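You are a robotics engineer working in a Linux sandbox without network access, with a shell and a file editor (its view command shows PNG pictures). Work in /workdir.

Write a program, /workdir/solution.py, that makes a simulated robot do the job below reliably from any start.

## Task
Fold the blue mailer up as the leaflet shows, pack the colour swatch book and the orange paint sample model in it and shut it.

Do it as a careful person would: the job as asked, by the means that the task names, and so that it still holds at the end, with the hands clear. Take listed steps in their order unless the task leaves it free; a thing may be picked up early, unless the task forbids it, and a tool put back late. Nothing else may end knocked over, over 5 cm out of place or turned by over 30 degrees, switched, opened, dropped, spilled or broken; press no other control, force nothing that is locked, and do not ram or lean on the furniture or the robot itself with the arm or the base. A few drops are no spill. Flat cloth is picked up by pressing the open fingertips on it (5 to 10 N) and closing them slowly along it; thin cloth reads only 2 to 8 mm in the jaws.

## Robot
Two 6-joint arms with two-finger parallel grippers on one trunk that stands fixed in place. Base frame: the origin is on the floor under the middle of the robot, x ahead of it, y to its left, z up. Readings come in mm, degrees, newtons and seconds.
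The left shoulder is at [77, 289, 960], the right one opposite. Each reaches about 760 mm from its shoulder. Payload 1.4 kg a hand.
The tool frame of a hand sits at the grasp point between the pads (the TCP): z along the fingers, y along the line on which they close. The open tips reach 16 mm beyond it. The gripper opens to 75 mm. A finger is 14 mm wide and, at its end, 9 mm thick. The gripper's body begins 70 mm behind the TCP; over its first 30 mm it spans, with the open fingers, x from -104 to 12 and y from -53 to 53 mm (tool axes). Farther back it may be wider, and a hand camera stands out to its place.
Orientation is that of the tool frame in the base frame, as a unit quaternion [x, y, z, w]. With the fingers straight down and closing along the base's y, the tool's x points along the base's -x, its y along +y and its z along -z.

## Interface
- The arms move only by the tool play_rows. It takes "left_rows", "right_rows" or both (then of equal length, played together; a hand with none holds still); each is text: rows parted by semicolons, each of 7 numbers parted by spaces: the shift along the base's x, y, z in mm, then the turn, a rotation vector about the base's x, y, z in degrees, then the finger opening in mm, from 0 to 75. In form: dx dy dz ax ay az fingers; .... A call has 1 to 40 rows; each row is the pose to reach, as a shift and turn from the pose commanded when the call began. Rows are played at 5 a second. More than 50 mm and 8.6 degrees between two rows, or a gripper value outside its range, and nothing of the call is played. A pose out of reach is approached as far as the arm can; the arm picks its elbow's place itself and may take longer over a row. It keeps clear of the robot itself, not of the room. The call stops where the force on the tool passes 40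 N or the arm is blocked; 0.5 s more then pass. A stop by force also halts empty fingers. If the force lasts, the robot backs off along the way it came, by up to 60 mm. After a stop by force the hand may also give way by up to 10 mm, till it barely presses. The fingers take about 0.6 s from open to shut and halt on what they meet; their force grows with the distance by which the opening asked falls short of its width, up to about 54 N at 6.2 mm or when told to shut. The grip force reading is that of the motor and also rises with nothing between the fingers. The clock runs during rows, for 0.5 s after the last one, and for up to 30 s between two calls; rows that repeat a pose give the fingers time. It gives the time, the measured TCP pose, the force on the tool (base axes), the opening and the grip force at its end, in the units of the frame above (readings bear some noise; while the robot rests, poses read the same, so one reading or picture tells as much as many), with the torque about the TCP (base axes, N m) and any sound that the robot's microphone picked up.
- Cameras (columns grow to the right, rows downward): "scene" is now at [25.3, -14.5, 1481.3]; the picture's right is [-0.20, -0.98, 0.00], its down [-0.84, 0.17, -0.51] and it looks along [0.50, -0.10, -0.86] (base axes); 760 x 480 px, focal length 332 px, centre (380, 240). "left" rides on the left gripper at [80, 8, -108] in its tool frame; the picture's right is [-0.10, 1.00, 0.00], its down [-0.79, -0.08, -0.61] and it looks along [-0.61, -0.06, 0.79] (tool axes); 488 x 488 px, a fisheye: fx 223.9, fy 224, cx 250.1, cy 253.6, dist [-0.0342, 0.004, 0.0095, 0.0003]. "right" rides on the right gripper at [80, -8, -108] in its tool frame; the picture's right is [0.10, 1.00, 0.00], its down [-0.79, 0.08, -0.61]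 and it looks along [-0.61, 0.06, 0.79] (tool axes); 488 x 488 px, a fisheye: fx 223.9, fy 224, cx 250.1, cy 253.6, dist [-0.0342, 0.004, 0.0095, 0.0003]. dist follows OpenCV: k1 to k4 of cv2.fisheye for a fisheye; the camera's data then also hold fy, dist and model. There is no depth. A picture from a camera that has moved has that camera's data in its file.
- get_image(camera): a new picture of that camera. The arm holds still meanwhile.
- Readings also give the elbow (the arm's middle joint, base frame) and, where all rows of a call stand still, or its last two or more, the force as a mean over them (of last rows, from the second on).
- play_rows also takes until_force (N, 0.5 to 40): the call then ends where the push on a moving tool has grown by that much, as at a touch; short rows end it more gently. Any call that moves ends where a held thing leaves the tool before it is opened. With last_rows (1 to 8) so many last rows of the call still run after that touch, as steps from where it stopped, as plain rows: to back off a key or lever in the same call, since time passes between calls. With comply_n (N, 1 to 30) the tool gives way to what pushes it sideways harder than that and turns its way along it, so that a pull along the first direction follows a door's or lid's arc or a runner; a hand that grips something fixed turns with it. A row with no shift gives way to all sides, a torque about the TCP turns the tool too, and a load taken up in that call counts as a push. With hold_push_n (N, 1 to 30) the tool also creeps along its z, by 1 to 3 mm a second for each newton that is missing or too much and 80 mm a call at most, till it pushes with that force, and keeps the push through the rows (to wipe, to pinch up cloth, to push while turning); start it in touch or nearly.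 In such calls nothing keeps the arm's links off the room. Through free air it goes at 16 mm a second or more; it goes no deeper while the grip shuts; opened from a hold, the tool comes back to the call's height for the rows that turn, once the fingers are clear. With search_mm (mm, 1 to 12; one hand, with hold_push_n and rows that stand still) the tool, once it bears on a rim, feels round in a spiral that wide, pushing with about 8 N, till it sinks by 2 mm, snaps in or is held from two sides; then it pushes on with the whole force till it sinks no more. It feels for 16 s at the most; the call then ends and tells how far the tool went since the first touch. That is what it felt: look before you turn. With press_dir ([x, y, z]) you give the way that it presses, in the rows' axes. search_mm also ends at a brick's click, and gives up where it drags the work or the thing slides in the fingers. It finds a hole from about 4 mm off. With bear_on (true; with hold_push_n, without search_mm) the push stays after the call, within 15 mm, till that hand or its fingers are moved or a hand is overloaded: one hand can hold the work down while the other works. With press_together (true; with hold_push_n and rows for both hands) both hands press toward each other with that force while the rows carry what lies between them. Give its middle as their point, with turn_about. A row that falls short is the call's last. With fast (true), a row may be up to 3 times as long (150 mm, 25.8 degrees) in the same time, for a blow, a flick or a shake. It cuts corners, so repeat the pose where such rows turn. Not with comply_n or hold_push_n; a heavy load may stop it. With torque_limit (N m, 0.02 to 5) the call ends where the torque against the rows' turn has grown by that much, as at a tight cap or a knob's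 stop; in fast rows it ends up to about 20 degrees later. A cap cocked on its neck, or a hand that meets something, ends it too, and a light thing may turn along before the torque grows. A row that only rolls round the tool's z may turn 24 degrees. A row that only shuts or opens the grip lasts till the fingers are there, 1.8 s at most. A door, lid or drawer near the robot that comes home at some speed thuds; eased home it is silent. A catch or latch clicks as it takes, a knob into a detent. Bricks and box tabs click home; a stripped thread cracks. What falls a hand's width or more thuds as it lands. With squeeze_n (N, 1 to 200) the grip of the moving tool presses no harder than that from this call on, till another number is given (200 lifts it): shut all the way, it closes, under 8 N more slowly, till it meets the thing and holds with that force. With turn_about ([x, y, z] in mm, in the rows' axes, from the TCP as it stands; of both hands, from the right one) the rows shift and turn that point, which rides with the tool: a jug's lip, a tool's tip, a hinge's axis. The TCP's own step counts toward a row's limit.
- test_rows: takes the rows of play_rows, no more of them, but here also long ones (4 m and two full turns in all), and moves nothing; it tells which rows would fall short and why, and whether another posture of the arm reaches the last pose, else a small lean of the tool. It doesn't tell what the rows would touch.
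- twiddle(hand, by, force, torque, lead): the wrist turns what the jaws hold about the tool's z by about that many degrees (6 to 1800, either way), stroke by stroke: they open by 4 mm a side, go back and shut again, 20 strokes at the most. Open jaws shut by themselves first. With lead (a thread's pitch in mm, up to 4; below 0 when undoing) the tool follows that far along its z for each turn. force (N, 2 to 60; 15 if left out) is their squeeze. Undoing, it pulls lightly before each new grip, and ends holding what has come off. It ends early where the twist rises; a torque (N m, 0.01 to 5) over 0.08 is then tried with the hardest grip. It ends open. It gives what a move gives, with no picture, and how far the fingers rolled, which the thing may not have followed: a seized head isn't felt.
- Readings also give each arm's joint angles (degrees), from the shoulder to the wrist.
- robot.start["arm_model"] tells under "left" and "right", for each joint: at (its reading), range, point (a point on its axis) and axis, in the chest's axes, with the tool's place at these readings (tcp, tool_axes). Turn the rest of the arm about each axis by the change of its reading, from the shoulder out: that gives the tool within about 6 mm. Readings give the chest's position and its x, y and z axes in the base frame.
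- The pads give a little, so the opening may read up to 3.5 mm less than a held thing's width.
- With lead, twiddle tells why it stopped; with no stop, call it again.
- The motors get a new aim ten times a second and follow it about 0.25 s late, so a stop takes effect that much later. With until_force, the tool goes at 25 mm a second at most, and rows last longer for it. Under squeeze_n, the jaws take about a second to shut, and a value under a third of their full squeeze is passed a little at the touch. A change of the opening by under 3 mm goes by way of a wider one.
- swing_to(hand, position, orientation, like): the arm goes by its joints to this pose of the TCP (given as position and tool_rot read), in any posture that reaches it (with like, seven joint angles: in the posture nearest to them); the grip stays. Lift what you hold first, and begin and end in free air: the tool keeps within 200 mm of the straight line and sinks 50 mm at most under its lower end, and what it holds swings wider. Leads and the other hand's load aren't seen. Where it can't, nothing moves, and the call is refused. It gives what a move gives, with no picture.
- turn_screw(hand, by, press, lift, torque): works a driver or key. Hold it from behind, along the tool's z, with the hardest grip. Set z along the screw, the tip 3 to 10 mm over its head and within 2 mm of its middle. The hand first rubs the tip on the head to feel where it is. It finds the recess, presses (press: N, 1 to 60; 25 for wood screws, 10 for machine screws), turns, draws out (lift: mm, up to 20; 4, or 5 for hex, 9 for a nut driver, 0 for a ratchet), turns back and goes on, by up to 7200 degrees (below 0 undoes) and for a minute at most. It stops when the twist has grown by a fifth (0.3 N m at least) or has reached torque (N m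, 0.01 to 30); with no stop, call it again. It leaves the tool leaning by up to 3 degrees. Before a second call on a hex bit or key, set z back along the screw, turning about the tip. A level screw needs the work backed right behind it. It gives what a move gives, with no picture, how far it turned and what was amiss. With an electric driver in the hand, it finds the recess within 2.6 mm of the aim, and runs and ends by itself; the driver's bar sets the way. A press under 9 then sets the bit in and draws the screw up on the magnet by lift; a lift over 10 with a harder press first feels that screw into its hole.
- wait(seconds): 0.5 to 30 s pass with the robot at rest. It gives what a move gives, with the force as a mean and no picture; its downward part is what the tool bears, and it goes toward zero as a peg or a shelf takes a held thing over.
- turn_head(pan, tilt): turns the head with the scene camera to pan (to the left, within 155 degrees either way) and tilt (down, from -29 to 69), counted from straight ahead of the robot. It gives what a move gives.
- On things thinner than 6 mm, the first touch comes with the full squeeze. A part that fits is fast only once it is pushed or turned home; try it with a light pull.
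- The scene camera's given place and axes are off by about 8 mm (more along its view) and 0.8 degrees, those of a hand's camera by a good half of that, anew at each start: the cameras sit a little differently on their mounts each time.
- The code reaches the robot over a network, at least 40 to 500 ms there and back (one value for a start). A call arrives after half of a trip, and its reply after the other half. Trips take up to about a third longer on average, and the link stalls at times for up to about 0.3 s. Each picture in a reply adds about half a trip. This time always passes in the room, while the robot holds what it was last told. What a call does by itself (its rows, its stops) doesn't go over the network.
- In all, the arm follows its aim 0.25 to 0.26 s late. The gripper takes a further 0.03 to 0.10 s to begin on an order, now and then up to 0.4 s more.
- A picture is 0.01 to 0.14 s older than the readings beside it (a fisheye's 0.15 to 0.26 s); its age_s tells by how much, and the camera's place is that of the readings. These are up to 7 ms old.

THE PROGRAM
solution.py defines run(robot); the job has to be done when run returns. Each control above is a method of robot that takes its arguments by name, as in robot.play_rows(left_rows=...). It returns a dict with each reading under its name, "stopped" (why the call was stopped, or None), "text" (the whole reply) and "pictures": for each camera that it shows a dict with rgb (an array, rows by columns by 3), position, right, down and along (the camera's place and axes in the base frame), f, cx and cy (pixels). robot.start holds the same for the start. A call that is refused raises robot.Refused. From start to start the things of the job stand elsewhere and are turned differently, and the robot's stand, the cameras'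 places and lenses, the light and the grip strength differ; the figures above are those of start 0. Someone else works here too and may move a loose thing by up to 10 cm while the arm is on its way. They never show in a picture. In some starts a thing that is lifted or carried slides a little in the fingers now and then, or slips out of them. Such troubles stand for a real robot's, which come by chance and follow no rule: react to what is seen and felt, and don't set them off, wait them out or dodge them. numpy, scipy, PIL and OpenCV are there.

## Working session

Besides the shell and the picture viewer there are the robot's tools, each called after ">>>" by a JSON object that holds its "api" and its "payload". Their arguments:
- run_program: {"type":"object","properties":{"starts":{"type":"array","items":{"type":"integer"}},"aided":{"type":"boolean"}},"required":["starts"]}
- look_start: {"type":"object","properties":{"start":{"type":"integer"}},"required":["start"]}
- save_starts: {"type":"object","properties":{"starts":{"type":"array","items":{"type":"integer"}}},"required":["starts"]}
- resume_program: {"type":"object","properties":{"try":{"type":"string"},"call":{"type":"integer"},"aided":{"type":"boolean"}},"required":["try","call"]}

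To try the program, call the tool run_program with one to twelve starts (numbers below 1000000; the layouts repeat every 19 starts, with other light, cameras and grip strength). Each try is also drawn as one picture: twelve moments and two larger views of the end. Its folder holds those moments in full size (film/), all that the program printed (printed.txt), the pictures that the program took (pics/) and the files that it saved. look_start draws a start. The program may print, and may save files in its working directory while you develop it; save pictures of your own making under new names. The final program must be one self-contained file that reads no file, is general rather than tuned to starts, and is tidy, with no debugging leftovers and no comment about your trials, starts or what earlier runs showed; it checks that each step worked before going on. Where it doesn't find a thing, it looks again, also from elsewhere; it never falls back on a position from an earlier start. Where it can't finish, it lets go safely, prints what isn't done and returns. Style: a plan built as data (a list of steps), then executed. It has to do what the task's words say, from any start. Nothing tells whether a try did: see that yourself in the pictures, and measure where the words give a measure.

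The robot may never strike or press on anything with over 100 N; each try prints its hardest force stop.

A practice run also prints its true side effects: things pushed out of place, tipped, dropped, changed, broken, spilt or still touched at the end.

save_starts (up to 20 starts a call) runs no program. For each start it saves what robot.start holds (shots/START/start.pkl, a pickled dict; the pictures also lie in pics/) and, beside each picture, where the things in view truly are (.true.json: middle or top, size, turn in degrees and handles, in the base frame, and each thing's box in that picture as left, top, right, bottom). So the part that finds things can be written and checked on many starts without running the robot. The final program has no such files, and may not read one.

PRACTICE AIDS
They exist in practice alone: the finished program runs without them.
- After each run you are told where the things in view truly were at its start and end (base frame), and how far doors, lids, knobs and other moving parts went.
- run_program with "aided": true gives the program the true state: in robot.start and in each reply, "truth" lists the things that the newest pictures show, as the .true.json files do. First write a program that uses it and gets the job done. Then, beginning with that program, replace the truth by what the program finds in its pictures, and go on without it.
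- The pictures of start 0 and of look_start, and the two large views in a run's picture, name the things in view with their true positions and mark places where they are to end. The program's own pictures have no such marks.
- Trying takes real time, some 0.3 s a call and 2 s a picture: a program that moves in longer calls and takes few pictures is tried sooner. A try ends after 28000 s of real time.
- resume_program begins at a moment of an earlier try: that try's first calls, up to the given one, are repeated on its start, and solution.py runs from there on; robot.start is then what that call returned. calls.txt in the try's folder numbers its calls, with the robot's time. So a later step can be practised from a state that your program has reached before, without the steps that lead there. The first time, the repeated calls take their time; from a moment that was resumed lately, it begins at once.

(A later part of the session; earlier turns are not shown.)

```bash
cd /workdir; cat lib.py; cat xp.py
```

```text
"""development helpers"""
import numpy as np, cv2, pickle, json
from scipy.spatial.transform import Rotation as Rot
np.set_printoptions(precision=1,suppress=True,linewidth=200)
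A=np.array
DOWN=A([[-1.,0,0],[0,1,0],[0,0,-1]])
def rot(axis,deg):
    axis=A(axis,float); return Rot.from_rotvec(axis/np.linalg.norm(axis)*np.radians(deg)).as_matrix()
def Rz(d): return rot([0,0,1],d)
def Rx(d): return rot([1,0,0],d)
def Ry(d): return rot([0,1,0],d)
def rv(R): return np.degrees(Rot.from_matrix(R).as_rotvec())
def unit(v): v=A(v,float); return v/np.linalg.norm(v)
SIDE={'left':1,'right':-1}
LIM=A([[-148,173],[-88,118],[2,175],[-88,88],[2,178],[-118,118]],float)
WR=A([-44,0,-166.3])
def fk(h,q,links=False):
    s=SIDE[h]; az=-s*q[0]; B=Rz(az); o=A([60,300.*s,960])
    d=lambda a:B@A([np.sin(np.radians(a)),0,np.cos(np.radians(a))])
    sh=o+B@A([20,0,0]); el=sh+264*d(q[1]); w4=el+252.24*d(q[1]+q[2]-13.77); p=q[1]+q[2]+q[3]; W=w4+74*d(p)
    R=B@Ry(p-180)@Rx(s*(q[4]-90))@Rz(s*q[5])@DOWN
    t=W-R@WR
    return (t,R,[sh,el,w4,W]) if links else (t,R)
def ik(h,t,R):
    s=SIDE[h]; W=A(t)+R@WR; v=W-A([60,300.*s,960]); az=np.degrees(np.arctan2(v[1],v[0]))
    M=Rz(-az)@R@DOWN
    a,b,c=Rot.from_matrix(M).as_euler('YXZ',degrees=True)
    p=a+180
    r=np.hypot(v[0],v[1])-20-74*np.sin(np.radians(p)); z=v[2]-74*np.cos(np.radians(p))
    D=np.hypot(r,z); cs=(D*D-264**2-252.24**2)/(2*264*252.24)
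    if abs(cs)>1: return None
    e=np.arccos(cs); q2=np.degrees(np.arctan2(r,z)-np.arctan2(252.24*np.sin(e),264+252.24*np.cos(e))); q3=np.degrees(e)+13.77
    return A([-s*az,q2,q3,p-q2-q3,s*b+90,s*c])
def margin(h,t,R):
    q=ik(h,t,R)
    if q is None: return -99
    return min(np.min(np.minimum(q-LIM[:,0],LIM[:,1]-q)),q[2]-30)
def project(p,P):
    P=np.atleast_2d(P)-p['position']; x=P@p['right'];y=P@p['down'];z=P@p['along']
    if p.get('model')=='fisheye':
        r=np.hypot(x,y)+1e-9; th=np.arctan2(r,z); k=p['dist']; t2=th*th
        d=th*(1+t2*(k[0]+t2*(k[1]+t2*(k[2]+t2*k[3]))))/r
        return np.c_[p['cx']+p['f']*d*x,p['cy']+p['fy']*d*y]
    return np.c_[p['cx']+p['f']*x/z,p['cy']+p['f']*y/z]
def rays(p,uv):
    uv=np.atleast_2d(uv).astype(float); x=(uv[:,0]-p['cx'])/p['f']; y=(uv[:,1]-p['cy'])/p.get('fy',p['f'])
    if p.get('model')=='fisheye':
        d=np.hypot(x,y)+1e-9; th=d.copy(); k=p['dist']
        for _ in range(8):
            t2=th*th; th=d/(1+t2*(k[0]+t2*(k[1]+t2*(k[2]+t2*k[3]))))
        v=np.c_[np.sin(th)*x/d,np.sin(th)*y/d,np.cos(th)]
    else: v=np.c_[x,y,np.ones_like(x)]; v/=np.linalg.norm(v,axis=1)[:,None]
    return v@A([p['right'],p['down'],p['along']])
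def onplane(p,uv,z):
    d=rays(p,uv); return p['position']+d*((z-p['position'][2])/d[:,2])[:,None]
def loadpic(path):
    p=json.load(open(path.replace('.png','.json')))
    for k in ['position','right','down','along','dist']:
        if k in p: p[k]=A(p[k],float)
    p['rgb']=cv2.imread(path)[:,:,::-1].copy(); return p
def jq(r,h): q=r[h+'_joint angles']; return A([q[0],q[1],q[3],q[4],q[5],q[6]])
class Bot:
    def __init__(s,robot,state=None):
        s.robot=robot; s.r=robot.start; s.truth={}; s.log=[]
        s.cmd={h:[A(s.r[h+'_position'],float),Rot.from_quat(s.r[h+'_tool_rot']).as_matrix(),float(np.clip(s.r[h+'_opening'],0,75))] for h in SIDE} if h_in(s.r) else None
        s.n=0; s.note(s.r)
    def note(s,r):
        for t in r.get('truth') or []: s.truth[t['name'].replace('blue mailer ','')]=t
        if h_in(r): s.r=r
    def call(s,name,**k):
        r=getattr(s.robot,name)(**k); s.n+=1; s.note(r); s.log.append((name,k,{a:b for a,b in r.items()},{h:[np.copy(x) for x in c] for h,c in s.cmd.items()})); return r
    def save(s): pickle.dump(s.log,open('log.pkl','wb'))
    def pos(s,h): return A(s.r[h+'_position'],float)
    def R(s,h): return Rot.from_quat(s.r[h+'_tool_rot']).as_matrix()
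    def F(s,h): return A(s.r.get(h+'_mean force',s.r[h+'_force']),float)
    def swing(s,h,p,R):
        q=ik(h,p,R); k={}
        if q is not None: k['like']=[float(x) for x in np.insert(q,2,0)]
        r=s.call('swing_to',hand=h,position=[float(x) for x in p],orientation=[float(x) for x in Rot.from_matrix(R).as_quat()],**k); s.cmd[h][:2]=[A(p,float),R]; return r
    def expand(s,h,pts,mm,deg):
        out=[]; p0,R0,g0=s.cmd[h]
        for w in pts:
            p,R,g=(list(w)+[None,None])[:3]
            p=p0 if p is None else A(p,float); R=R0 if R is None else R; g=g0 if g is None else g
            v=rv(R@R0.T); n=max(1,int(np.ceil(max(np.linalg.norm(p-p0)/mm,np.linalg.norm(v)/deg)-1e-6)))
            for i in range(1,n+1):
                f=i/n; out.append((p0+(p-p0)*f,Rot.from_rotvec(np.radians(v*f)).as_matrix()@R0,g0+(g-g0)*f))
            p0,R0,g0=p,R,g
        return out
    def move(s,mm=40,deg=8,**k):
        rows={h:s.expand(h,k.pop(h),mm,deg) for h in SIDE if h in k}
        n=max(len(v) for v in rows.values())
        for v in rows.values(): v+= [v[-1]]*(n-len(v))
        i=0
        while i<n:
            kk={}
            for h,v in rows.items():
                p0,R0,_=s.cmd[h]
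                kk[h+'_rows']=';'.join(' '.join('%.2f'%x for x in [*(p-p0),*rv(R@R0.T),g]) for p,R,g in v[i:i+40])
                s.cmd[h]=list(v[i:i+40][-1])
            r=s.call('play_rows',**kk,**k); j=i; i+=40
            if r['stopped'] or any('out of reach' in a for a in r):
                for h in rows: s.cmd[h][:2]=[s.pos(h),s.R(h)]
                key=[a for a in r if a.startswith('stopped in row')]
                if key and 'left the tool' in str(r[key[0]]):
                    i=min(n-1,j+int(key[0].split()[3])-1); print('   (left the tool, row %d)'%i)
                    return s.move(mm=45,deg=8.5,**{h:v[i:] for h,v in rows.items()},**k)
                if r['stopped']: print('   stopped:',r['stopped'])
                break
        ex={a:b for a,b in r.items() if not any(a.startswith(x) for x in ['left_','right_','chest','head','t','pictures','stopped','left joints','right joints','stops so far'])}
        if ex: print('   extra',str(list(ex.values()))[:150])
        return r
    def pic(s,c): return s.call('get_image',camera=c)['pictures'][c]
    def show(s,h,tag=''):
        print('%3d t%.0f'%(s.n,s.r['t']),tag,h,'pos',s.pos(h),'err',s.pos(h)-s.cmd[h][0],rv(s.R(h)@s.cmd[h][1].T),'F',s.F(h),'op',s.r[h+'_opening'])
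    def frame(s):
        m=s.truth['blue mailer']; return A([*m['centre'][:2],740.]),Rz(m['yaw'])
    def angles(s):
        ab=lambda n:''.join(w[0] for w in n.split()).upper()
        return ' '.join('%s=%.0f'%(ab(n),t['now']) for n,t in sorted(s.truth.items()) if 'now' in t and abs(t['now'])>.6)
def h_in(r): return 'left_position' in r
def jac(h,q,off=(0,0,0)):
    p0,R0=fk(h,q); p0=p0+R0@A(off,float); J=np.zeros((6,6))
    for i in range(6):
        d=np.zeros(6); d[i]=.01; p,R=fk(h,q+d); p=p+R@A(off,float)
        J[:3,i]=(p-p0)/1000/np.radians(.01); J[3:,i]=rv(R@R0.T)/.01
    return J
"""experiment helpers on top of lib: poses in the blank's frame, corrected by joint offsets"""
from fing import *
def tool(z,y):
    z=unit(z); y=unit(A(y,float)-z*(z@A(y,float))); return np.c_[np.cross(y,z),y,z]
KP=A([80,80,80,10,10,10.])
class X(Bot):
    def __init__(s,robot):
        super().__init__(robot); s.dq={h:np.zeros(6) for h in SIDE}; s.dz={h:0 for h in SIDE}; s.mnt={}
    def upd(s): s.c,s.B=s.frame()
    def calib(s,h):
        p=s.pic(h); s.upd(); x,n,rms,d=fit(p,s.c,s.B); q=moved(p,x)
        if h not in s.mnt:
            m=mount(p,h,s.r[h+'_opening']); s.mnt[h]=moved(NOM[h],m[0]); print('mount',h,m[0]*[1,1,1,57,57,57],m[1],'%.2f'%m[2])
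        m=s.mnt[h]; ax=lambda p:np.c_[p['right'],p['down'],p['along']]
        Rt=ax(q)@ax(m).T; tt=q['position']-Rt@m['position']
        t,R=s.pos(h),s.R(h); s.dq[h]=ik(h,tt,Rt)-ik(h,t,R)
        print('calib',h,n,'%.2f'%rms,tt-t,s.dq[h])
    def W(s,h,tip,R,g=None,F=(0,0,0),off=(0,0,16)):
        """blank-frame tip pose (+ force to exert) -> commanded pose"""
        R=s.B@R; p=s.c+s.B@A(tip,float)-R@A(off,float)+[0,0,s.dz[h]]; q=ik(h,p,R)
        if q is None or margin(h,p,R)<-2: s.bad(h,tip,q)
        if q is None: return p,R,g
        return (*fk(h,q-s.dq[h]+np.degrees(jac(h,q,off)[:3].T@(s.B@A(F,float))/KP)),g)
    def touch(s,h,tip,R,g,F=2,off=(0,0,16)):
        tip=A(tip,float)
        s.go(h,[(tip+[0,0,12],R,g,(0,0,0),off)],mm=20)
        s.go(h,[(tip+[0,0,-2],R,g,(0,0,-F),off),(tip+[0,0,-2],R,g,(0,0,-F),off)],mm=6)
        z=s.tip(h,off)[2]-tip[2]; s.dz[h]+=z; print('%3d'%s.n,'touch',h,'%.1f'%z,s.tip(h,off),'F',s.B.T@s.F(h),'q',jq(s.r,h))
    def tip(s,h,off=(0,0,16)):
        if ik(h,s.pos(h),s.R(h)) is None: return np.zeros(3)
        p,R=fk(h,ik(h,s.pos(h),s.R(h))+s.dq[h]); return s.B.T@(p+R@A(off,float)-s.c-[0,0,s.dz[h]])
    def go(s,h,pts,tag=None,**k):
        r=s.move(**{h:[s.W(h,*w) for w in pts]},**k)
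        if tag is not None: print('%3d'%s.n,tag,h,'tip',s.tip(h),'want',A(pts[-1][0],float),'F',s.B.T@s.F(h),'op',s.r[h+'_opening'],'|',s.angles())
        return r
    def look(s,*cams,tag=''):
        for c in cams: s.pic(c)
        m=s.truth['blue mailer']; print('%3d'%s.n,tag,'box',m['centre'],m['yaw'],m['tilt'],'|',s.angles())
    def bad(s,*a):
        if getattr(s.robot,'dry',False) is not True: s.save(); raise SystemExit('reach %s'%(a,))
    def radial(s,h,tip,tilt,roll=0):
        v=s.c+s.B@A(tip,float)-[60,300*SIDE[h],0]
        return s.B.T@Rz(np.degrees(np.arctan2(v[1],v[0])))@Ry(-tilt)@Rz(roll)@DOWN
import os,sys,contextlib,traceback
L,R='left','right'; Z=(0,0,0)
side=lambda t:tool([0,np.sin(np.radians(t)),-np.cos(np.radians(t))],[0,1,0])
def cs(a): return np.cos(np.radians(a))
def sn(a): return np.sin(np.radians(a))
def main(robot,fs):
    n=int(os.environ.get('ST') or os.getcwd().split('start')[-1].split('_')[0]); b=X(robot); b.upd(); b.k=n//19
    f=fs[n] if isinstance(fs,dict) else fs[n//19%len(fs)]
    if getattr(robot,'dry',False) is True: return f(b)
    with open('log.txt','w') as o, contextlib.redirect_stdout(o):
        try: f(b)
        except BaseException: traceback.print_exc(file=o)
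        finally: b.save()
def _ang(s,n): return s.truth[n]['now']
X.ang=_ang
def _st(s,tag,h=L,off=(0,0,16)):
    m=s.truth['blue mailer']; f=lambda v:' '.join('%.0f'%x for x in v)
    print(s.n,tag,'tip',f(s.tip(h,off)),'F',f(s.B.T@s.F(h)),'op %.0f'%s.r[h+'_opening'],'box',f(s.B.T@(A(m['centre'])-s.c)),'t%d'%m['tilt'],'|',s.angles())
X.st=_st
class Cr:
    """one-handed work on a crease: s outward from the crease, z up, lean inward"""
    def __init__(s,b,name,pt,out,Lp,flip=None,h=L):
        s.b,s.name,s.pt,s.u,s.Lp,s.h=b,name,A([*pt,0.]),A([*out,0.]),Lp,h
        s.Q=np.c_[np.cross(-s.u,[0,0,1]),-s.u,[0,0,1]]
        if flip is None: flip=max((0,1),key=lambda f:margin(h,b.c+b.B@s.pt+[0,0,16],b.B@s.Q@side(0)@Rz(180*f)+0)+(-.01*abs(ik(h,b.c+b.B@s.pt+[0,0,16],b.B@s.Q@side(0)@Rz(180*f))[5])))
        s.f=flip; s.sg=-1 if flip else 1
    def R(s,lean): return s.Q@side(-lean)@Rz(180*s.f)
    def P(s,d,z,lean,g,F=0,fin=0): return (s.pt+s.u*d+[0,0,z],s.R(lean),g,(0,0,-F),(0,s.sg*fin*g/2,16))
    def G(s,a,g,d=30,F=0): return s.P(d*cs(a),1.5+d*sn(a),a-90,g,F)
    def a(s): return sum(s.b.ang(n) for n in s.name) if isinstance(s.name,list) else s.b.ang(s.name)
    def lift(s,F=20,to=45):
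        b=s.b; I=lambda d,t,g,F:s.P(-d,2.5,t,g,F,1); Lp=s.Lp; g=min(75,Lp+14)
        for k in range(3):
            b.upd(); b.go(s.h,[s.P(Lp/2-2,20,-2,g)]*2)
            b.go(s.h,[I(9.5,-2,g,2),I(9.5,-2,g,F),I(9.5,-2,g,F)],mm=10)
            b.go(s.h,[I(7.5,-2,Lp+9,F),I(5.5,-2,Lp+5,F),I(5.5,-2,Lp+5,F)]+[I(5.5,-2+5.4*i,Lp+5-2*i,F) for i in range(1,6)]+[I(5.5,to,Lp-5,F)],deg=8.5); b.st('lift')
            b.go(s.h,[I(5.5,to,Lp-5,8),I(6,to-15,g,4),I(6,to-25,g,0),s.P(Lp/2,30,0,75)],deg=5); b.st('released')
            if s.a()>5: return
    def pinch(s,a0=45,d=None):
        b=s.b; b.upd(); a=s.a(); d=d or s.Lp-28; m=max(a,a0)
        E=lambda r,g,w=0:s.P(r*cs(a)-w*sn(a),max(1.5+r*sn(a)+w*cs(a),8),m-90,g)
        b.go(s.h,[s.P(s.Lp/2,75,0,50),E(s.Lp+12,40,6),E(d,34,6)]); b.go(s.h,[E(d,20,4),E(d+2,8,3),E(d+3,0,3),E(d+3,0,3)]); b.st('pinch'); s.at=m; s.d=d+3
    def turn(s,a,F=2):
        n=int(abs(a-s.at)/6)+1; s.b.go(s.h,[s.G(k,0,s.d,F) for k in np.linspace(s.at,a,n+1)[1:]]+[s.G(a,0,s.d,F)]); s.at=a; s.b.st('turn%d'%a)
    def rest(s,guess):
        b=s.b; n=int(abs(guess-s.at)/6)+1
        b.go(s.h,[s.G(k,0,s.d) for k in np.linspace(s.at,guess,n+1)[1:]]+[s.G(guess,40,s.d)]*4); s.at=guess; b.st('REST')
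    def regrip(s):
        b=s.b; b.upd(); s.at=max(45,min(135,s.a())); b.go(s.h,[s.G(s.at,40,s.d),s.G(s.at,0,s.d)]+[s.G(s.at,0,s.d)]*2)
    def flat(s,to=178,F=15,hold=0):
        b=s.b; a=s.at; d=s.d; O=lambda a,lean,g,F:s.P(d*cs(a)+2*sn(a),1.5+d*sn(a)-2*cs(a),lean,g,F,-1)
        b.go(s.h,[O(a,a-90,0,3),O(a,a-95,12,6),O(a,a-105,24,8),O(a+3,a-115,32,8),O(a+6,0,38,8),O(a+10,-5,40,8)]); b.st('on top')
        b.go(s.h,[O(k,-5,40,10) for k in np.linspace(a+15,to,5)]+[O(to,-5,40,F)]*2); b.st('flat')
        if hold: b.call('wait',seconds=hold)
        b.go(s.h,[O(k,-5,50,0) for k in np.linspace(to,100,8)]+[s.P(0,70,0,75)]); b.st('REST')
```

```bash
cd /workdir; cat box.py; cat xq.py; cat vis.py
```

```text
"""articulated mailer + hand model"""
from lib import *
def _sym(h): h=A(h,float); return np.r_[h,h[::-1]*[-1,1]]
PAN={'base':(None,None,None,_sym([(88.3,-51.5),(88.3,51.5)])),
 'F':('base',(0,-51.5),(0,-1),_sym([(0.1,-102),(7,-105),(10,-112.3),(85,-112.3),(85,-51.5)])),
 'B':('base',(0,51.5),(0,1),_sym([(85,51.5),(85,112.4)])),
 'lid':('B',(0,112.4),(0,1),_sym([(77,112.4),(77,212)])),
 'flap':('lid',(0,212),(0,1),_sym([(72,212),(72,252),(67,264),(55,269)]))}
for n,s in (('r',1),('l',-1)):
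    m=lambda P,t=1:A(P,float)*[s,t]
    ear=[(85,54),(127,54),(131,58),(131,96),(105,109),(85,112)]
    PAN[n+'fe']=('F',(85*s,0),(s,0),m(ear,-1)); PAN[n+'be']=('B',(85*s,0),(s,0),m(ear))
    PAN[n+'o']=('base',(88.3*s,0),(s,0),m([(88.3,-52),(149.4,-52),(149.4,52),(88.3,52)]))
    PAN[n+'t']=(n+'o',(149.4*s,0),(s,0),m([(149.4,-49),(156.3,-48.5),(156.3,48.5),(149.4,49)]))
    PAN[n+'i']=(n+'t',(156.3*s,0),(s,0),m([(156.3,-48.5),(213.5,-45.5),(213.5,-11),(216.5,-9),(216.5,9),(213.5,11),(213.5,45.5),(156.3,48.5)]))
    PAN[n+'w']=('lid',(77*s,0),(s,0),m([(77,113.5),(85,114.5),(97,120),(113,135),(128,160),(128,189),(77,208)]))
TRUE={'F':'front wall','B':'back wall','lid':'lid','flap':'tuck flap'}
for n,w in (('r','right '),('l','left ')): TRUE.update({n+'fe':w+'front ear',n+'be':w+'back ear',n+'o':w+'outer wall',n+'t':w+'wall top',n+'i':w+'inner wall',n+'w':w+'lid wing'})
def H(R=np.eye(3),t=(0,0,0)): T=np.eye(4); T[:3,:3]=R; T[:3,3]=t; return T
def about(p,R): p=A([*p,0.][:3]); return H(R,p-R@p)
def ap(T,P): return A(P)@T[:3,:3].T+T[:3,3]
def frames(ang,ground='base'):
    T={'base':np.eye(4)}
    for n,(par,p,u,_) in PAN.items():
        if par: T[n]=T[par]@about(p,rot([u[1],-u[0],0],ang.get(n,0)))
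    if ground!='base': G=np.linalg.inv(T[ground]); T={n:G@t for n,t in T.items()}
    return T
def tool(z,y):
    z=unit(z); y=unit(A(y,float)-z*(z@A(y,float))); return np.c_[np.cross(y,z),y,z]
def grid(x,y,z,st=6):
    ax=[np.linspace(a,b,int(abs(b-a)/st)+2) for a,b in (x,y,z)]; G=np.stack(np.meshgrid(*ax,indexing='ij'),-1); m=np.ones(G.shape[:3],bool); m[1:-1,1:-1,1:-1]=0; return G[m]
def handpts(g,h='left'):
    """points about the fingertip middle (tip at z=0)"""
    o={}
    for nm,s in (('+',1),('-',-1)):
        P=[]
        for z in np.arange(16,-71,-4.):
            th=np.interp(-z,[-16,11,42,70],[2.5,7.3,20,16]); x0=np.interp(-z,[-16,40,70],[-6.6,-45,-60])
            P.append(grid((x0,6.9),(s*g/2,s*(g/2+th)),(z,z),4))
        o['f'+nm]=np.concatenate(P)
    o['body']=grid((-104,12),(-53,53),(-70,-100),8)
    a=np.radians(np.arange(0,360,15)); o['wrist']=np.concatenate([np.c_[-44+38*np.cos(a),38*np.sin(a),0*a+z] for z in range(-100,-210,-10)])
    s=SIDE[h]; o['cam']=np.r_[grid((68,104),(8*s-16,8*s+16),(-100,-136),8),grid((0,80),(-8,8),(-115,-130),8)]
    return {k:v-[0,0,16] for k,v in o.items()}
def pdist(P,poly):
    a=poly;b=np.roll(poly,-1,0); d=b-a; w=P[:,None,:2]-a; t=np.clip((w*d).sum(-1)/(d*d).sum(-1),0,1); e=np.linalg.norm(w-t[...,None]*d,axis=-1).min(1)
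    y=P[:,1:2]; ins=(((a[:,1]>y)!=(b[:,1]>y))&(P[:,:1]<a[:,0]+(y-a[:,1])*d[:,0]/(d[:,1]+1e-12))).sum(1)%2==1
    return np.hypot(np.where(ins,0,e),P[:,2])-1.25
def clear(tip,R,g,T,h='left',lim=8,skip=()):
    out=[]
    for k,P in handpts(g,h).items():
        P=P@R.T+tip
        if P[:,2].min()+1.25<lim: out.append('%s/table %.0f'%(k,P[:,2].min()+1.25))
        for n,t in T.items():
            if n in skip and k[0]=='f': continue
            d=pdist((P-t[:3,3])@t[:3,:3],PAN[n][3]).min()
            if d<lim: out.append('%s/%s %.0f'%(k,n,d))
    return ', '.join(out)
def pinch(T,pt,d,flip=0):
    """tip place and tool axes for a pinch at flat point pt, fingers pointing along flat direction d; flip 0: tool y = inner face normal"""
    return ap(T,[*pt,0]),T[:3,:3]@tool([*d,0],[0,0,-1 if flip else 1])
def draw(items,fn='/workdir/v/d.png',views=((-60,25),(0,0),(-90,0),(-90,90)),sc=.9):
    rows=[]
    for T,hands in items:
        row=[]
        for az,el in views:
            im=np.full((330,400,3),255,np.uint8); V=A([[-np.sin(np.radians(az)),np.cos(np.radians(az)),0],[0,0,0],[np.cos(np.radians(az))*np.cos(np.radians(el)),np.sin(np.radians(az))*np.cos(np.radians(el)),np.sin(np.radians(el))]]); V[1]=np.cross(V[2],V[0])
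            pr=lambda P:((P-[0,0,90])@V[:2].T*[sc,-sc]+[200,165]).astype(np.int32)
            for (tip,R,g),col in zip(hands,[(0,0,200),(0,150,0)]):
                for k,P in handpts(g).items(): cv2.polylines(im,[cv2.convexHull(pr(P@R.T+tip))],True,col,1)
            for n,t in T.items(): cv2.polylines(im,[pr(ap(t,np.c_[PAN[n][3],0*PAN[n][3][:,0]]))],True,(200,80,0),1,cv2.LINE_AA)
            row.append(im)
        rows.append(np.hstack(row))
    cv2.imwrite(fn,np.vstack(rows))
"""experiments, second generation: poses in the box frame (card mid-plane z=0), truth aided"""
from xp import *
from box import *
import glob,vis
class Y(X):
    def upd(s):
        m=s.truth['blue mailer']; s.c=A([*m['centre'][:2],741.25]); s.B=Rz(m['yaw'])
    def calib(s,h):
        p=s.pic(h); s.upd()
        if s.dry: return
        ang=s.a(); f=vis.fit([p],H(s.B,s.c),ang,[.1,.1,.1+s.loose*20,.1+s.loose*5,.1+s.loose*5,.1],{n:1 if n in ang else 5 for n in PAN},[10,10,10,4,4,4],reaches=(30,20,14,10,6,4,3,2)); q=f['cams'][0]
        if h not in s.mnt: s.mnt[h]=moved(NOM[h],mount(p,h,s.r[h+'_opening'])[0])
        m=s.mnt[h]; ax=lambda p:np.c_[p['right'],p['down'],p['along']]; Rt=ax(q)@ax(m).T; tt=q['position']-Rt@m['position']
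        t,R=s.pos(h),s.R(h); old=fk(h,ik(h,t,R)+s.dq[h])[0]; s.dq[h]=ik(h,tt,Rt)-ik(h,t,R); s.dz[h]=0
        print('calib',h,f['n'],'%.2f'%f['share'][0],'new-old',tt-old,s.dq[h])
    loose=0
    def qm(s,h): return ik(h,s.pos(h),s.R(h))
    def follow(s,h,poses,keep=.85,most=9,track=True,tag=None):
        for w in poses:
            if track: s.upd()
            d=(ik(h,*s.cmd[h][:2])-s.qm(h))*keep; d*=min(1,most/max(abs(d).max(),1e-6)); p,R,g=s.W(h,*w); q=ik(h,p,R)
            if q is not None: p,R=fk(h,q+d)
            s.move(mm=12,deg=5,**{h:[(p,R,g)]})
        if tag: s.upd() if track else 0; s.st(tag,h,poses[-1][4] if len(poses[-1])>4 else (0,0,16))
    def mark(s,name):
        s.marks=getattr(s,'marks',{}); s.marks[name]={k:pickle.loads(pickle.dumps(getattr(s,k))) for k in ['n','cmd','dq','dz','mnt','c','B','truth']}
        pickle.dump(s.marks,open('marks.pkl','wb')) if not s.dry else 0; print('MARK',name,s.n)
    def restore(s,run,name):
        d=pickle.load(open(glob.glob('/workdir/runs/'+run+'*/marks.pkl')[0],'rb'))[name]; s.__dict__.update(d)
        if s.dry:
            for h in SIDE: s.robot.set(h,*s.cmd[h])
            s.r=dict(s.robot.r)
        else: s.note(s.robot.start)
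    def a(s): return {k:s.truth[v]['now'] for k,v in TRUE.items() if v in s.truth}
    def st(s,tag,h=L,off=(0,0,16)):
        m=s.truth['blue mailer']; f=lambda v:' '.join('%.0f'%x for x in v); y=(m['yaw']-rv(s.B)[2]+180)%360-180
        print(s.n,tag,h[0],'tip',f(s.tip(h,off)),'F',f(s.B.T@s.F(h)),'op %.0f'%s.r[h+'_opening'],'box',f(s.B.T@(A(m['centre'])-s.c)),'y%d t%d'%(y,m['tilt']),'|',' '.join('%s=%.0f'%(k,v) for k,v in s.a().items() if abs(v)>2),s.r.get('sound',''))
    def wait(s,t): s.call('wait',seconds=t)
    def carry(s,h,pose,c,yaw,lift=0):
        c0,y0=s.c,rv(s.B)[2]; d=(yaw-y0+180)%360-180; n=int(max(abs(d)/5,np.linalg.norm(A(c)-c0[:2])/15))+1; W=[]
        for f in np.r_[0,np.linspace(0,1,n+1)[1:],1]:
            s.c=c0+f*(A([*c,c0[2]])-c0); s.B=Rz(y0+f*d); W.append(s.W(h,pose[0]+[0,0,lift],*pose[1:3]))
        s.move(**{h:W+[s.W(h,*pose)]})
        if s.dry: s.truth['blue mailer']=dict(s.truth['blue mailer'],centre=s.c,yaw=yaw)
    def wtool(s,h,p,tilt=0,roll=0,g=None):
        v=A(p)-[60,300*SIDE[h],0]; s.move(**{h:[(A(p,float),Rz(np.degrees(np.arctan2(v[1],v[0])))@Ry(-tilt)@Rz(roll)@DOWN,g)]})
    def up(s,h,d=60,g=None):
        p,R,_=s.cmd[h]; s.move(**{h:[(p-R[:,2]*d,R,g)]})
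    def chk(s,h,pts,ang,ground='base',skip=(),tag=''):
        if s.dry:
            o={clear(w[0],w[1],w[2],frames(ang,ground),h,3,skip) for w in pts}-{''}
            if o: print(tag,'CLEAR',sorted(o,key=len)[-1],file=sys.stderr)
def steps(a,b,d=6): return np.linspace(a,b,int(abs(b-a)/d)+2)[1:]
def lean(az,tilt,yaz):
    """fingers down, hand leaning by tilt toward azimuth az; closing direction at azimuth yaz when upright"""
    return rot([-sn(az),cs(az),0],tilt)@Rz(yaz-90)@DOWN
def main2(robot,fs):
    n=int(os.environ.get('ST') or os.getcwd().split('start')[-1].split('_')[0]); b=Y(robot); b.dry=getattr(robot,'dry',False) is True
    if 'blue mailer' in b.truth: b.upd()
    f=fs[n] if isinstance(fs,dict) else fs
    if b.dry: return f(b)
    with open('log.txt','w') as o, contextlib.redirect_stdout(o):
        try: f(b)
        except BaseException: traceback.print_exc(file=o)
        finally: b.save()
"""articulated edge fit"""
from box import *
from flat import moved
from scipy.ndimage import map_coordinates
NAMES=[n for n in PAN if n!='base']
def chain(n): return [] if n=='base' else chain(PAN[n][0])+[n]
CH={n:[NAMES.index(k) for k in chain(n)] for n in PAN}
def _rim():
    out=[]
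    for k,(n,(par,p,u,poly)) in enumerate(PAN.items()):
        sg=np.sign(np.sum(poly[:,0]*np.roll(poly[:,1],-1)-poly[:,1]*np.roll(poly[:,0],-1)))
        for a,b in zip(poly,np.roll(poly,-1,0)):
            Ln=np.linalg.norm(b-a)
            if Ln<8: continue
            d=(b-a)/Ln; m=max(1,int(Ln/4))
            for f in (np.arange(m)+.5)/m:
                q=a+(b-a)*f; nn=sg*A([d[1],-d[0]])
                if min(f,1-f)*Ln<2.5: continue
                nb=[j for j,v in enumerate(PAN.values()) if j!=k and pdist(A([[*(q+nn*1.),0]]),v[3])[0]<-1.2]
                out.append([k,*q,*nn,nb[0] if nb else -1])
    return A(out)
RIM=_rim(); PN=list(PAN)
def inside(q,poly):
    a=poly;b=np.roll(poly,-1,0); y=q[:,1:2]
    return (((a[:,1]>y)!=(b[:,1]>y))&(q[:,:1]<a[:,0]+(y-a[:,1])*(b[:,0]-a[:,0])/(b[:,1]-a[:,1]+1e-12))).sum(1)%2==1
def hits(o,D,T):
    """distance along rays D from o to every panel (inf: missed)"""
    out=np.full((len(PN),len(D)),np.inf)
    for k,n in enumerate(PN):
        t=T[n]; lo=(o-t[:3,3])@t[:3,:3]; ld=D@t[:3,:3]; s=-lo[2]/np.where(abs(ld[:,2])<1e-9,1e-9,ld[:,2])
        out[k]=np.where((s>0)&inside(lo[:2]+ld[:,:2]*s[:,None],PAN[n][3]),s,np.inf)
    return out
def world(pose,ang): return {n:pose@t for n,t in frames(ang).items()}
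def rim(p,T,cull=True):
    """visible rim points of the faces turned to the camera"""
    k=RIM[:,0].astype(int); M=A([T[n] for n in PN]); m=M[k]; o=p['position']; nz=m[:,:3,2]
    P=np.einsum('nij,nj->ni',m[:,:3,:2],RIM[:,1:3])+m[:,:3,3]; N=np.einsum('nij,nj->ni',m[:,:3,:2],RIM[:,3:5])
    v=o-P; d=np.linalg.norm(v,axis=1); face=np.sum(v*nz,1)/d; nb=RIM[:,5].astype(int); nn=M[nb][:,:3,2]; fn=np.sum(v*nn,1)/d
    P=P+1.25*nz*np.sign(face)[:,None]
    ok=(abs(face)>.12)&((nb<0)|(np.sum(nn*nz,1)<.9))
    D=P-2*N-o; d=np.linalg.norm(D,axis=1); D/=d[:,None]; ok&=D@p['along']>.3
    i=np.flatnonzero(ok); h=hits(o,D[i],T); h[k[i],np.arange(len(i))]=np.inf; i=i[h.min(0)>d[i]-3]
    D=P[i]+3*N[i]/np.maximum(abs(face[i]),.4)[:,None]-o; D/=np.linalg.norm(D,axis=1)[:,None]; h=hits(o,D,T); h[k[i],np.arange(len(i))]=np.inf; h=h.min(0)
    free=np.isinf(h); cut=(nb[i]<0)&(np.sum(v[i]*N[i],1)/d[i]>.25); keep=free|(h>d[i]-6)&((nb[i]>=0)|(h>d[i]+8))
    i=i[keep]; return dict(P=P[i],N=N[i],S=np.cross(nz[i],N[i]),k=k[i],sure=(free|cut)[keep])
def prep(p):
    if 'b' not in p:
        im=p['rgb'].astype(np.float32); s=im.sum(2); m=(s>np.percentile(s,70))&(abs(im[...,2]-im[...,0])<.1*s); w=np.median(im[m],0); im=im/w
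        p['im']=im; p['b']=im[...,2]-im[...,0]; p['s']=im.mean(2)
    return p
def search(p,e,reach):
    u=project(p,e['P']); t=project(p,e['P']+e['S']*.5)-u; t/=np.linalg.norm(t,axis=1)[:,None]+1e-9; n=np.c_[t[:,1],-t[:,0]]
    n*=np.sign(np.sum(n*(project(p,e['P']+e['N']*.5)-u),1))[:,None]
    s=np.arange(-reach-3,reach+3.01,.5); G=u[:,None,None]+s[None,:,None,None]*n[:,None,None]+A([-2,0,2])[None,None,:,None]*t[:,None,None]
    b,l=(map_coordinates(p[c],[G[...,1],G[...,0]],order=1).mean(2) for c in 'bs')
    blue=b/(l+.05)>.3; dark=(b/(l+.05)<.2)&(l<.33)
    g=(b[:,4:-8]+b[:,5:-7]-b[:,7:-5]-b[:,8:-4])/2/(np.maximum(b[:,2:-10],b[:,10:-2])+.04)
    g=np.where(e['sure'][:,None],np.where(dark[:,12:],0,g),np.where(blue[:,12:]&blue[:,8:-4],2.5*abs(g),0))*blue[:,:-12]*blue[:,2:-10]
    s=s[6:-6]; k=(np.minimum(g,.6)+.1*g-.15*abs(s)/reach).argmax(1); i=np.arange(len(u)); k0=np.clip(k,1,len(s)-2)
    for _ in range(3): k0=np.clip(k0+np.where(g[i,k0+1]>g[i,k0],1,np.where(g[i,k0-1]>g[i,k0],-1,0)),1,len(s)-2)
    a,m,c=g[i,k0-1],g[i,k0],g[i,k0+1]; off=s[k0]+.5*np.clip(.5*(a-c)/np.minimum(a-2*m+c,-1e-6),-.5,.5)
    seen=~dark[:,len(b[0])//2-6:len(b[0])//2+7].any(1)&(u>3).all(1)&(u<A(p['b'].shape[::-1])-4).all(1)
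    return u,n,off,(m>.22)&(m>=a)&(m>=c),seen
def fit(pics,pose,ang,sig_pose,sig_ang,sig_cam,reaches=(20,14,10,6,4,3,2)):
    """pose: 4x4 of the base. sig_*: prior spreads (mm, deg). Returns pose, angles, camera corrections, report"""
    na=len(NAMES); x=np.zeros(6+na+6*len(pics)); sig=np.r_[sig_pose,[sig_ang.get(n,1.) for n in NAMES],np.ravel(sig_cam)]; r=np.radians(1)
    def state(x): return H(Rot.from_rotvec(x[3:6]*r).as_matrix()@pose[:3,:3],pose[:3,3]+x[:3]),{n:ang.get(n,0)+x[6+i] for i,n in enumerate(NAMES)},[moved(prep(p),x[6+na+6*i:][:6]*[1,1,1,r,r,r]) for i,p in enumerate(pics)]
    for reach in reaches:
        ps,an,qs=state(x); T=world(ps,an); Js=[];Rs=[];Ws=[]; rep=[]
        ax=[T[n][:3,:3]@[PAN[n][2][1],-PAN[n][2][0],0] for n in NAMES]; pv=[ap(T[n],[*PAN[n][1],0]) for n in NAMES]
        for i,q in enumerate(qs):
            e=rim(q,T); u,n,off,g,seen=search(q,e,reach*(1 if 'dist' in q else .6)+.5); rep.append((e,u,n,off,g,seen))
            P,k=e['P'][g],e['k'][g]; d=np.stack([np.sum((project(q,P+v*.1)-u[g])*n[g],1)*10 for v in np.eye(3)],1); J=np.zeros((len(P),len(x)))
            J[:,:3]=d; J[:,3:6]=np.cross(P-ps[:3,3],d)*r; c=6+na+6*i; J[:,c:c+3]=-d; J[:,c+3:c+6]=-np.cross(P-q['position'],d)*r
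            for j,nm in enumerate(NAMES): m=np.isin(k,[a for a,b in enumerate(PN) if j in CH[b]]); J[m,6+j]=np.cross(P[m]-pv[j],d[m])@ax[j]*r
            Js.append(J);Rs.append(off[g]);Ws.append(np.where(e['sure'][g],1,.4))
        J,y,w0=np.concatenate(Js),np.concatenate(Rs),np.concatenate(Ws); dx=np.zeros(len(x))
        for sc in (reach,reach/2,reach/3,reach/4,reach/4):
            w=w0/(1+((y-J@dx)/max(sc,.6))**2)/max(1.5,reach/2)**2; Hs=(J.T*w)@J+np.diag(sig**-2.); dx=np.linalg.solve(Hs,(J.T*w)@y-x/sig**2)
        x+=dx
    ps,an,qs=state(x); sd=np.sqrt(np.diag(np.linalg.inv(Hs)))
    return dict(pose=ps,ang=an,cams=qs,sd=dict(zip(NAMES,sd[6:])),rep=rep,n=len(y),rms=1.48*np.median(abs(y-J@dx)),share=[(g&seen&e['sure']&(abs(off)<1.5)).sum()/max(1,(seen&e['sure']).sum()) for e,u,n,off,g,seen in rep])
def overlay(f,i=0,sc=2):
    im=cv2.resize((np.clip(f['cams'][i]['im'][...,::-1]*.9,0,1)**.8*255).astype(np.uint8),None,fx=sc,fy=sc,interpolation=cv2.INTER_CUBIC); e,u,n,off,g,seen=f['rep'][i]
    for a,b,c,d in zip(u,g,e['sure'],seen): cv2.circle(im,tuple(((a+.5)*sc).astype(int)),1,((0,255,0) if c else (0,255,255)) if b else (0,0,255) if d else (128,128,128),-1)
    return im
def truth_state(truth):
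    T={t['name'].replace('blue mailer ',''):t for t in truth}; m=T['blue mailer']
    return H(Rz(m['yaw']),[*m['centre'][:2],741.25]),{k:T[v]['now'] for k,v in TRUE.items() if v in T}
```

>>> {"api": "run_program", "payload": {"starts": [4], "aided": true}}

```text
start 4: the program ran to its end; ended at 144 s after 92 calls; force stops 1, the hardest at 40 N; side effects: sample box front is still touched; picture: runs/020_start4/film.png
truly, at the start (base frame, mm): blue mailer middle [452.0, 178.0, 741.0], turned -66.0 degrees; colour swatch book middle [567.0, -295.0, 752.0], turned -179.0 degrees; blue mailer inside top [456.0, 180.0, 743.0], turned -66.0 degrees; orange paint sample model middle [562.0, -219.0, 753.0], turned -174.0 degrees; blue mailer front wall middle [377.0, 145.0, 741.0], turned to 0.0 degrees (shut 90.0, open 0.0); blue mailer left front ear middle [335.0, 243.0, 741.0], turned to -0.0 degrees (shut 90.0, open 0.0); blue mailer right front ear middle [422.0, 47.0, 741.0], turned to -0.0 degrees (shut 90.0, open 0.0); blue mailer left outer wall middle [404.0, 287.0, 741.0], turned to -0.0 degrees (shut 90.0, open 0.0); blue mailer left wall top middle [390.0, 318.0, 741.0], turned to -0.0 degrees (shut 90.0, open 0.0); blue mailer right outer wall middle [501.0, 69.0, 741.0], turned to -0.0 degrees (shut 90.0, open 0.0); blue mailer back wall middle [527.0, 211.0, 741.0], turned to -0.0 degrees (shut 90.0, open 0.0); blue mailer left inner wall middle [376.0, 348.0, 741.0], turned to -0.0 degrees (shut 90.0, open 0.0); blue mailer left back ear middle [482.0, 309.0, 741.0], turned to 0.0 degrees (shut 90.0, open 0.0); blue mailer right wall top middle [514.0, 38.0, 741.0], turned to -0.0 degrees (shut 90.0, open 0.0); blue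 mailer right back ear middle [569.0, 113.0, 741.0], turned to 0.0 degrees (shut 90.0, open 0.0); blue mailer right inner wall middle [528.0, 8.0, 741.0], turned to -0.0 degrees (shut 90.0, open 0.0)
truly, at the end (base frame, mm): blue mailer middle [462.0, 91.0, 742.0], turned -90.0 degrees; blue mailer inside top [466.0, 91.0, 743.0], turned -90.0 degrees; orange paint sample model middle [562.0, -219.0, 753.0], turned -174.0 degrees; blue mailer left wall top middle [462.0, 176.0, 804.0], turned to 69.7 degrees (shut 90.0, open 0.0); blue mailer front wall middle [408.0, 91.0, 772.0], turned to 84.9 degrees (shut 90.0, open 0.0); blue mailer right front ear middle [408.0, -17.0, 770.0], turned to -1.1 degrees (shut 90.0, open 0.0); blue mailer left inner wall middle [462.0, 172.0, 775.0], turned to 108.8 degrees (shut 90.0, open 0.0); blue mailer left front ear middle [431.0, 176.0, 773.0], turned to 89.5 degrees (shut 90.0, open 0.0); blue mailer left outer wall middle [462.0, 179.0, 772.0], turned to 89.8 degrees (shut 90.0, open 0.0); blue mailer right outer wall middle [463.0, -28.0, 742.0], turned to 0.2 degrees (shut 90.0, open 0.0); blue mailer right wall top middle [463.0, -62.0, 742.0], turned to 0.0 degrees (shut 90.0, open 0.0); blue mailer back wall middle [545.0, 91.0, 742.0], turned to 0.1 degrees (shut 90.0, open 0.0); blue mailer right back ear middle [543.0, -17.0, 742.0], turned to 0.3 degrees (shut 90.0, open 0.0); blue mailer left back ear middle [543.0, 198.0, 742.0], turned to 1.2 degrees (shut 90.0, open 0.0); blue mailer right inner wall middle [463.0, -95.0, 742.0], turned to 0.0 degrees (shut 90.0, open 0.0); blue mailer left lid wing middle [625.0, 190.0, 742.0], turned to 1.2 degrees (shut 90.0, open 0.0)
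truly, parts that move: blue mailer front wall turns from 90 (shut) to 0 (open) degrees: 0 at the start, 0 to 138.1 on the way, 84.9 at the end; blue mailer left front ear turns from 90 (shut) to 0 (open) degrees: -0 at the start, -4.5 to 149.4 on the way, 89.5 at the end; blue mailer right front ear turns from 90 (shut) to 0 (open) degrees: -0 at the start, -4.5 to -0 on the way, -1.1 at the end; blue mailer left outer wall turns from 90 (shut) to 0 (open) degrees: -0 at the start, -0 to 90.4 on the way, 89.8 at the end; blue mailer left wall top turns from 90 (shut) to 0 (open) degrees: -0 at the start, -0 to 99 on the way, 69.7 at the end; blue mailer right outer wall turns from 90 (shut) to 0 (open) degrees: -0 at the start, -0 to 0.5 on the way, 0.2 at the end; blue mailer back wall turns from 90 (shut) to 0 (open) degrees: -0 at the start, -0.1 to 0.5 on the way, 0.1 at the end; blue mailer left inner wall turns from 90 (shut) to 0 (open) degrees: -0 at the start, -0 to 109.9 on the way, 108.8 at the end
```

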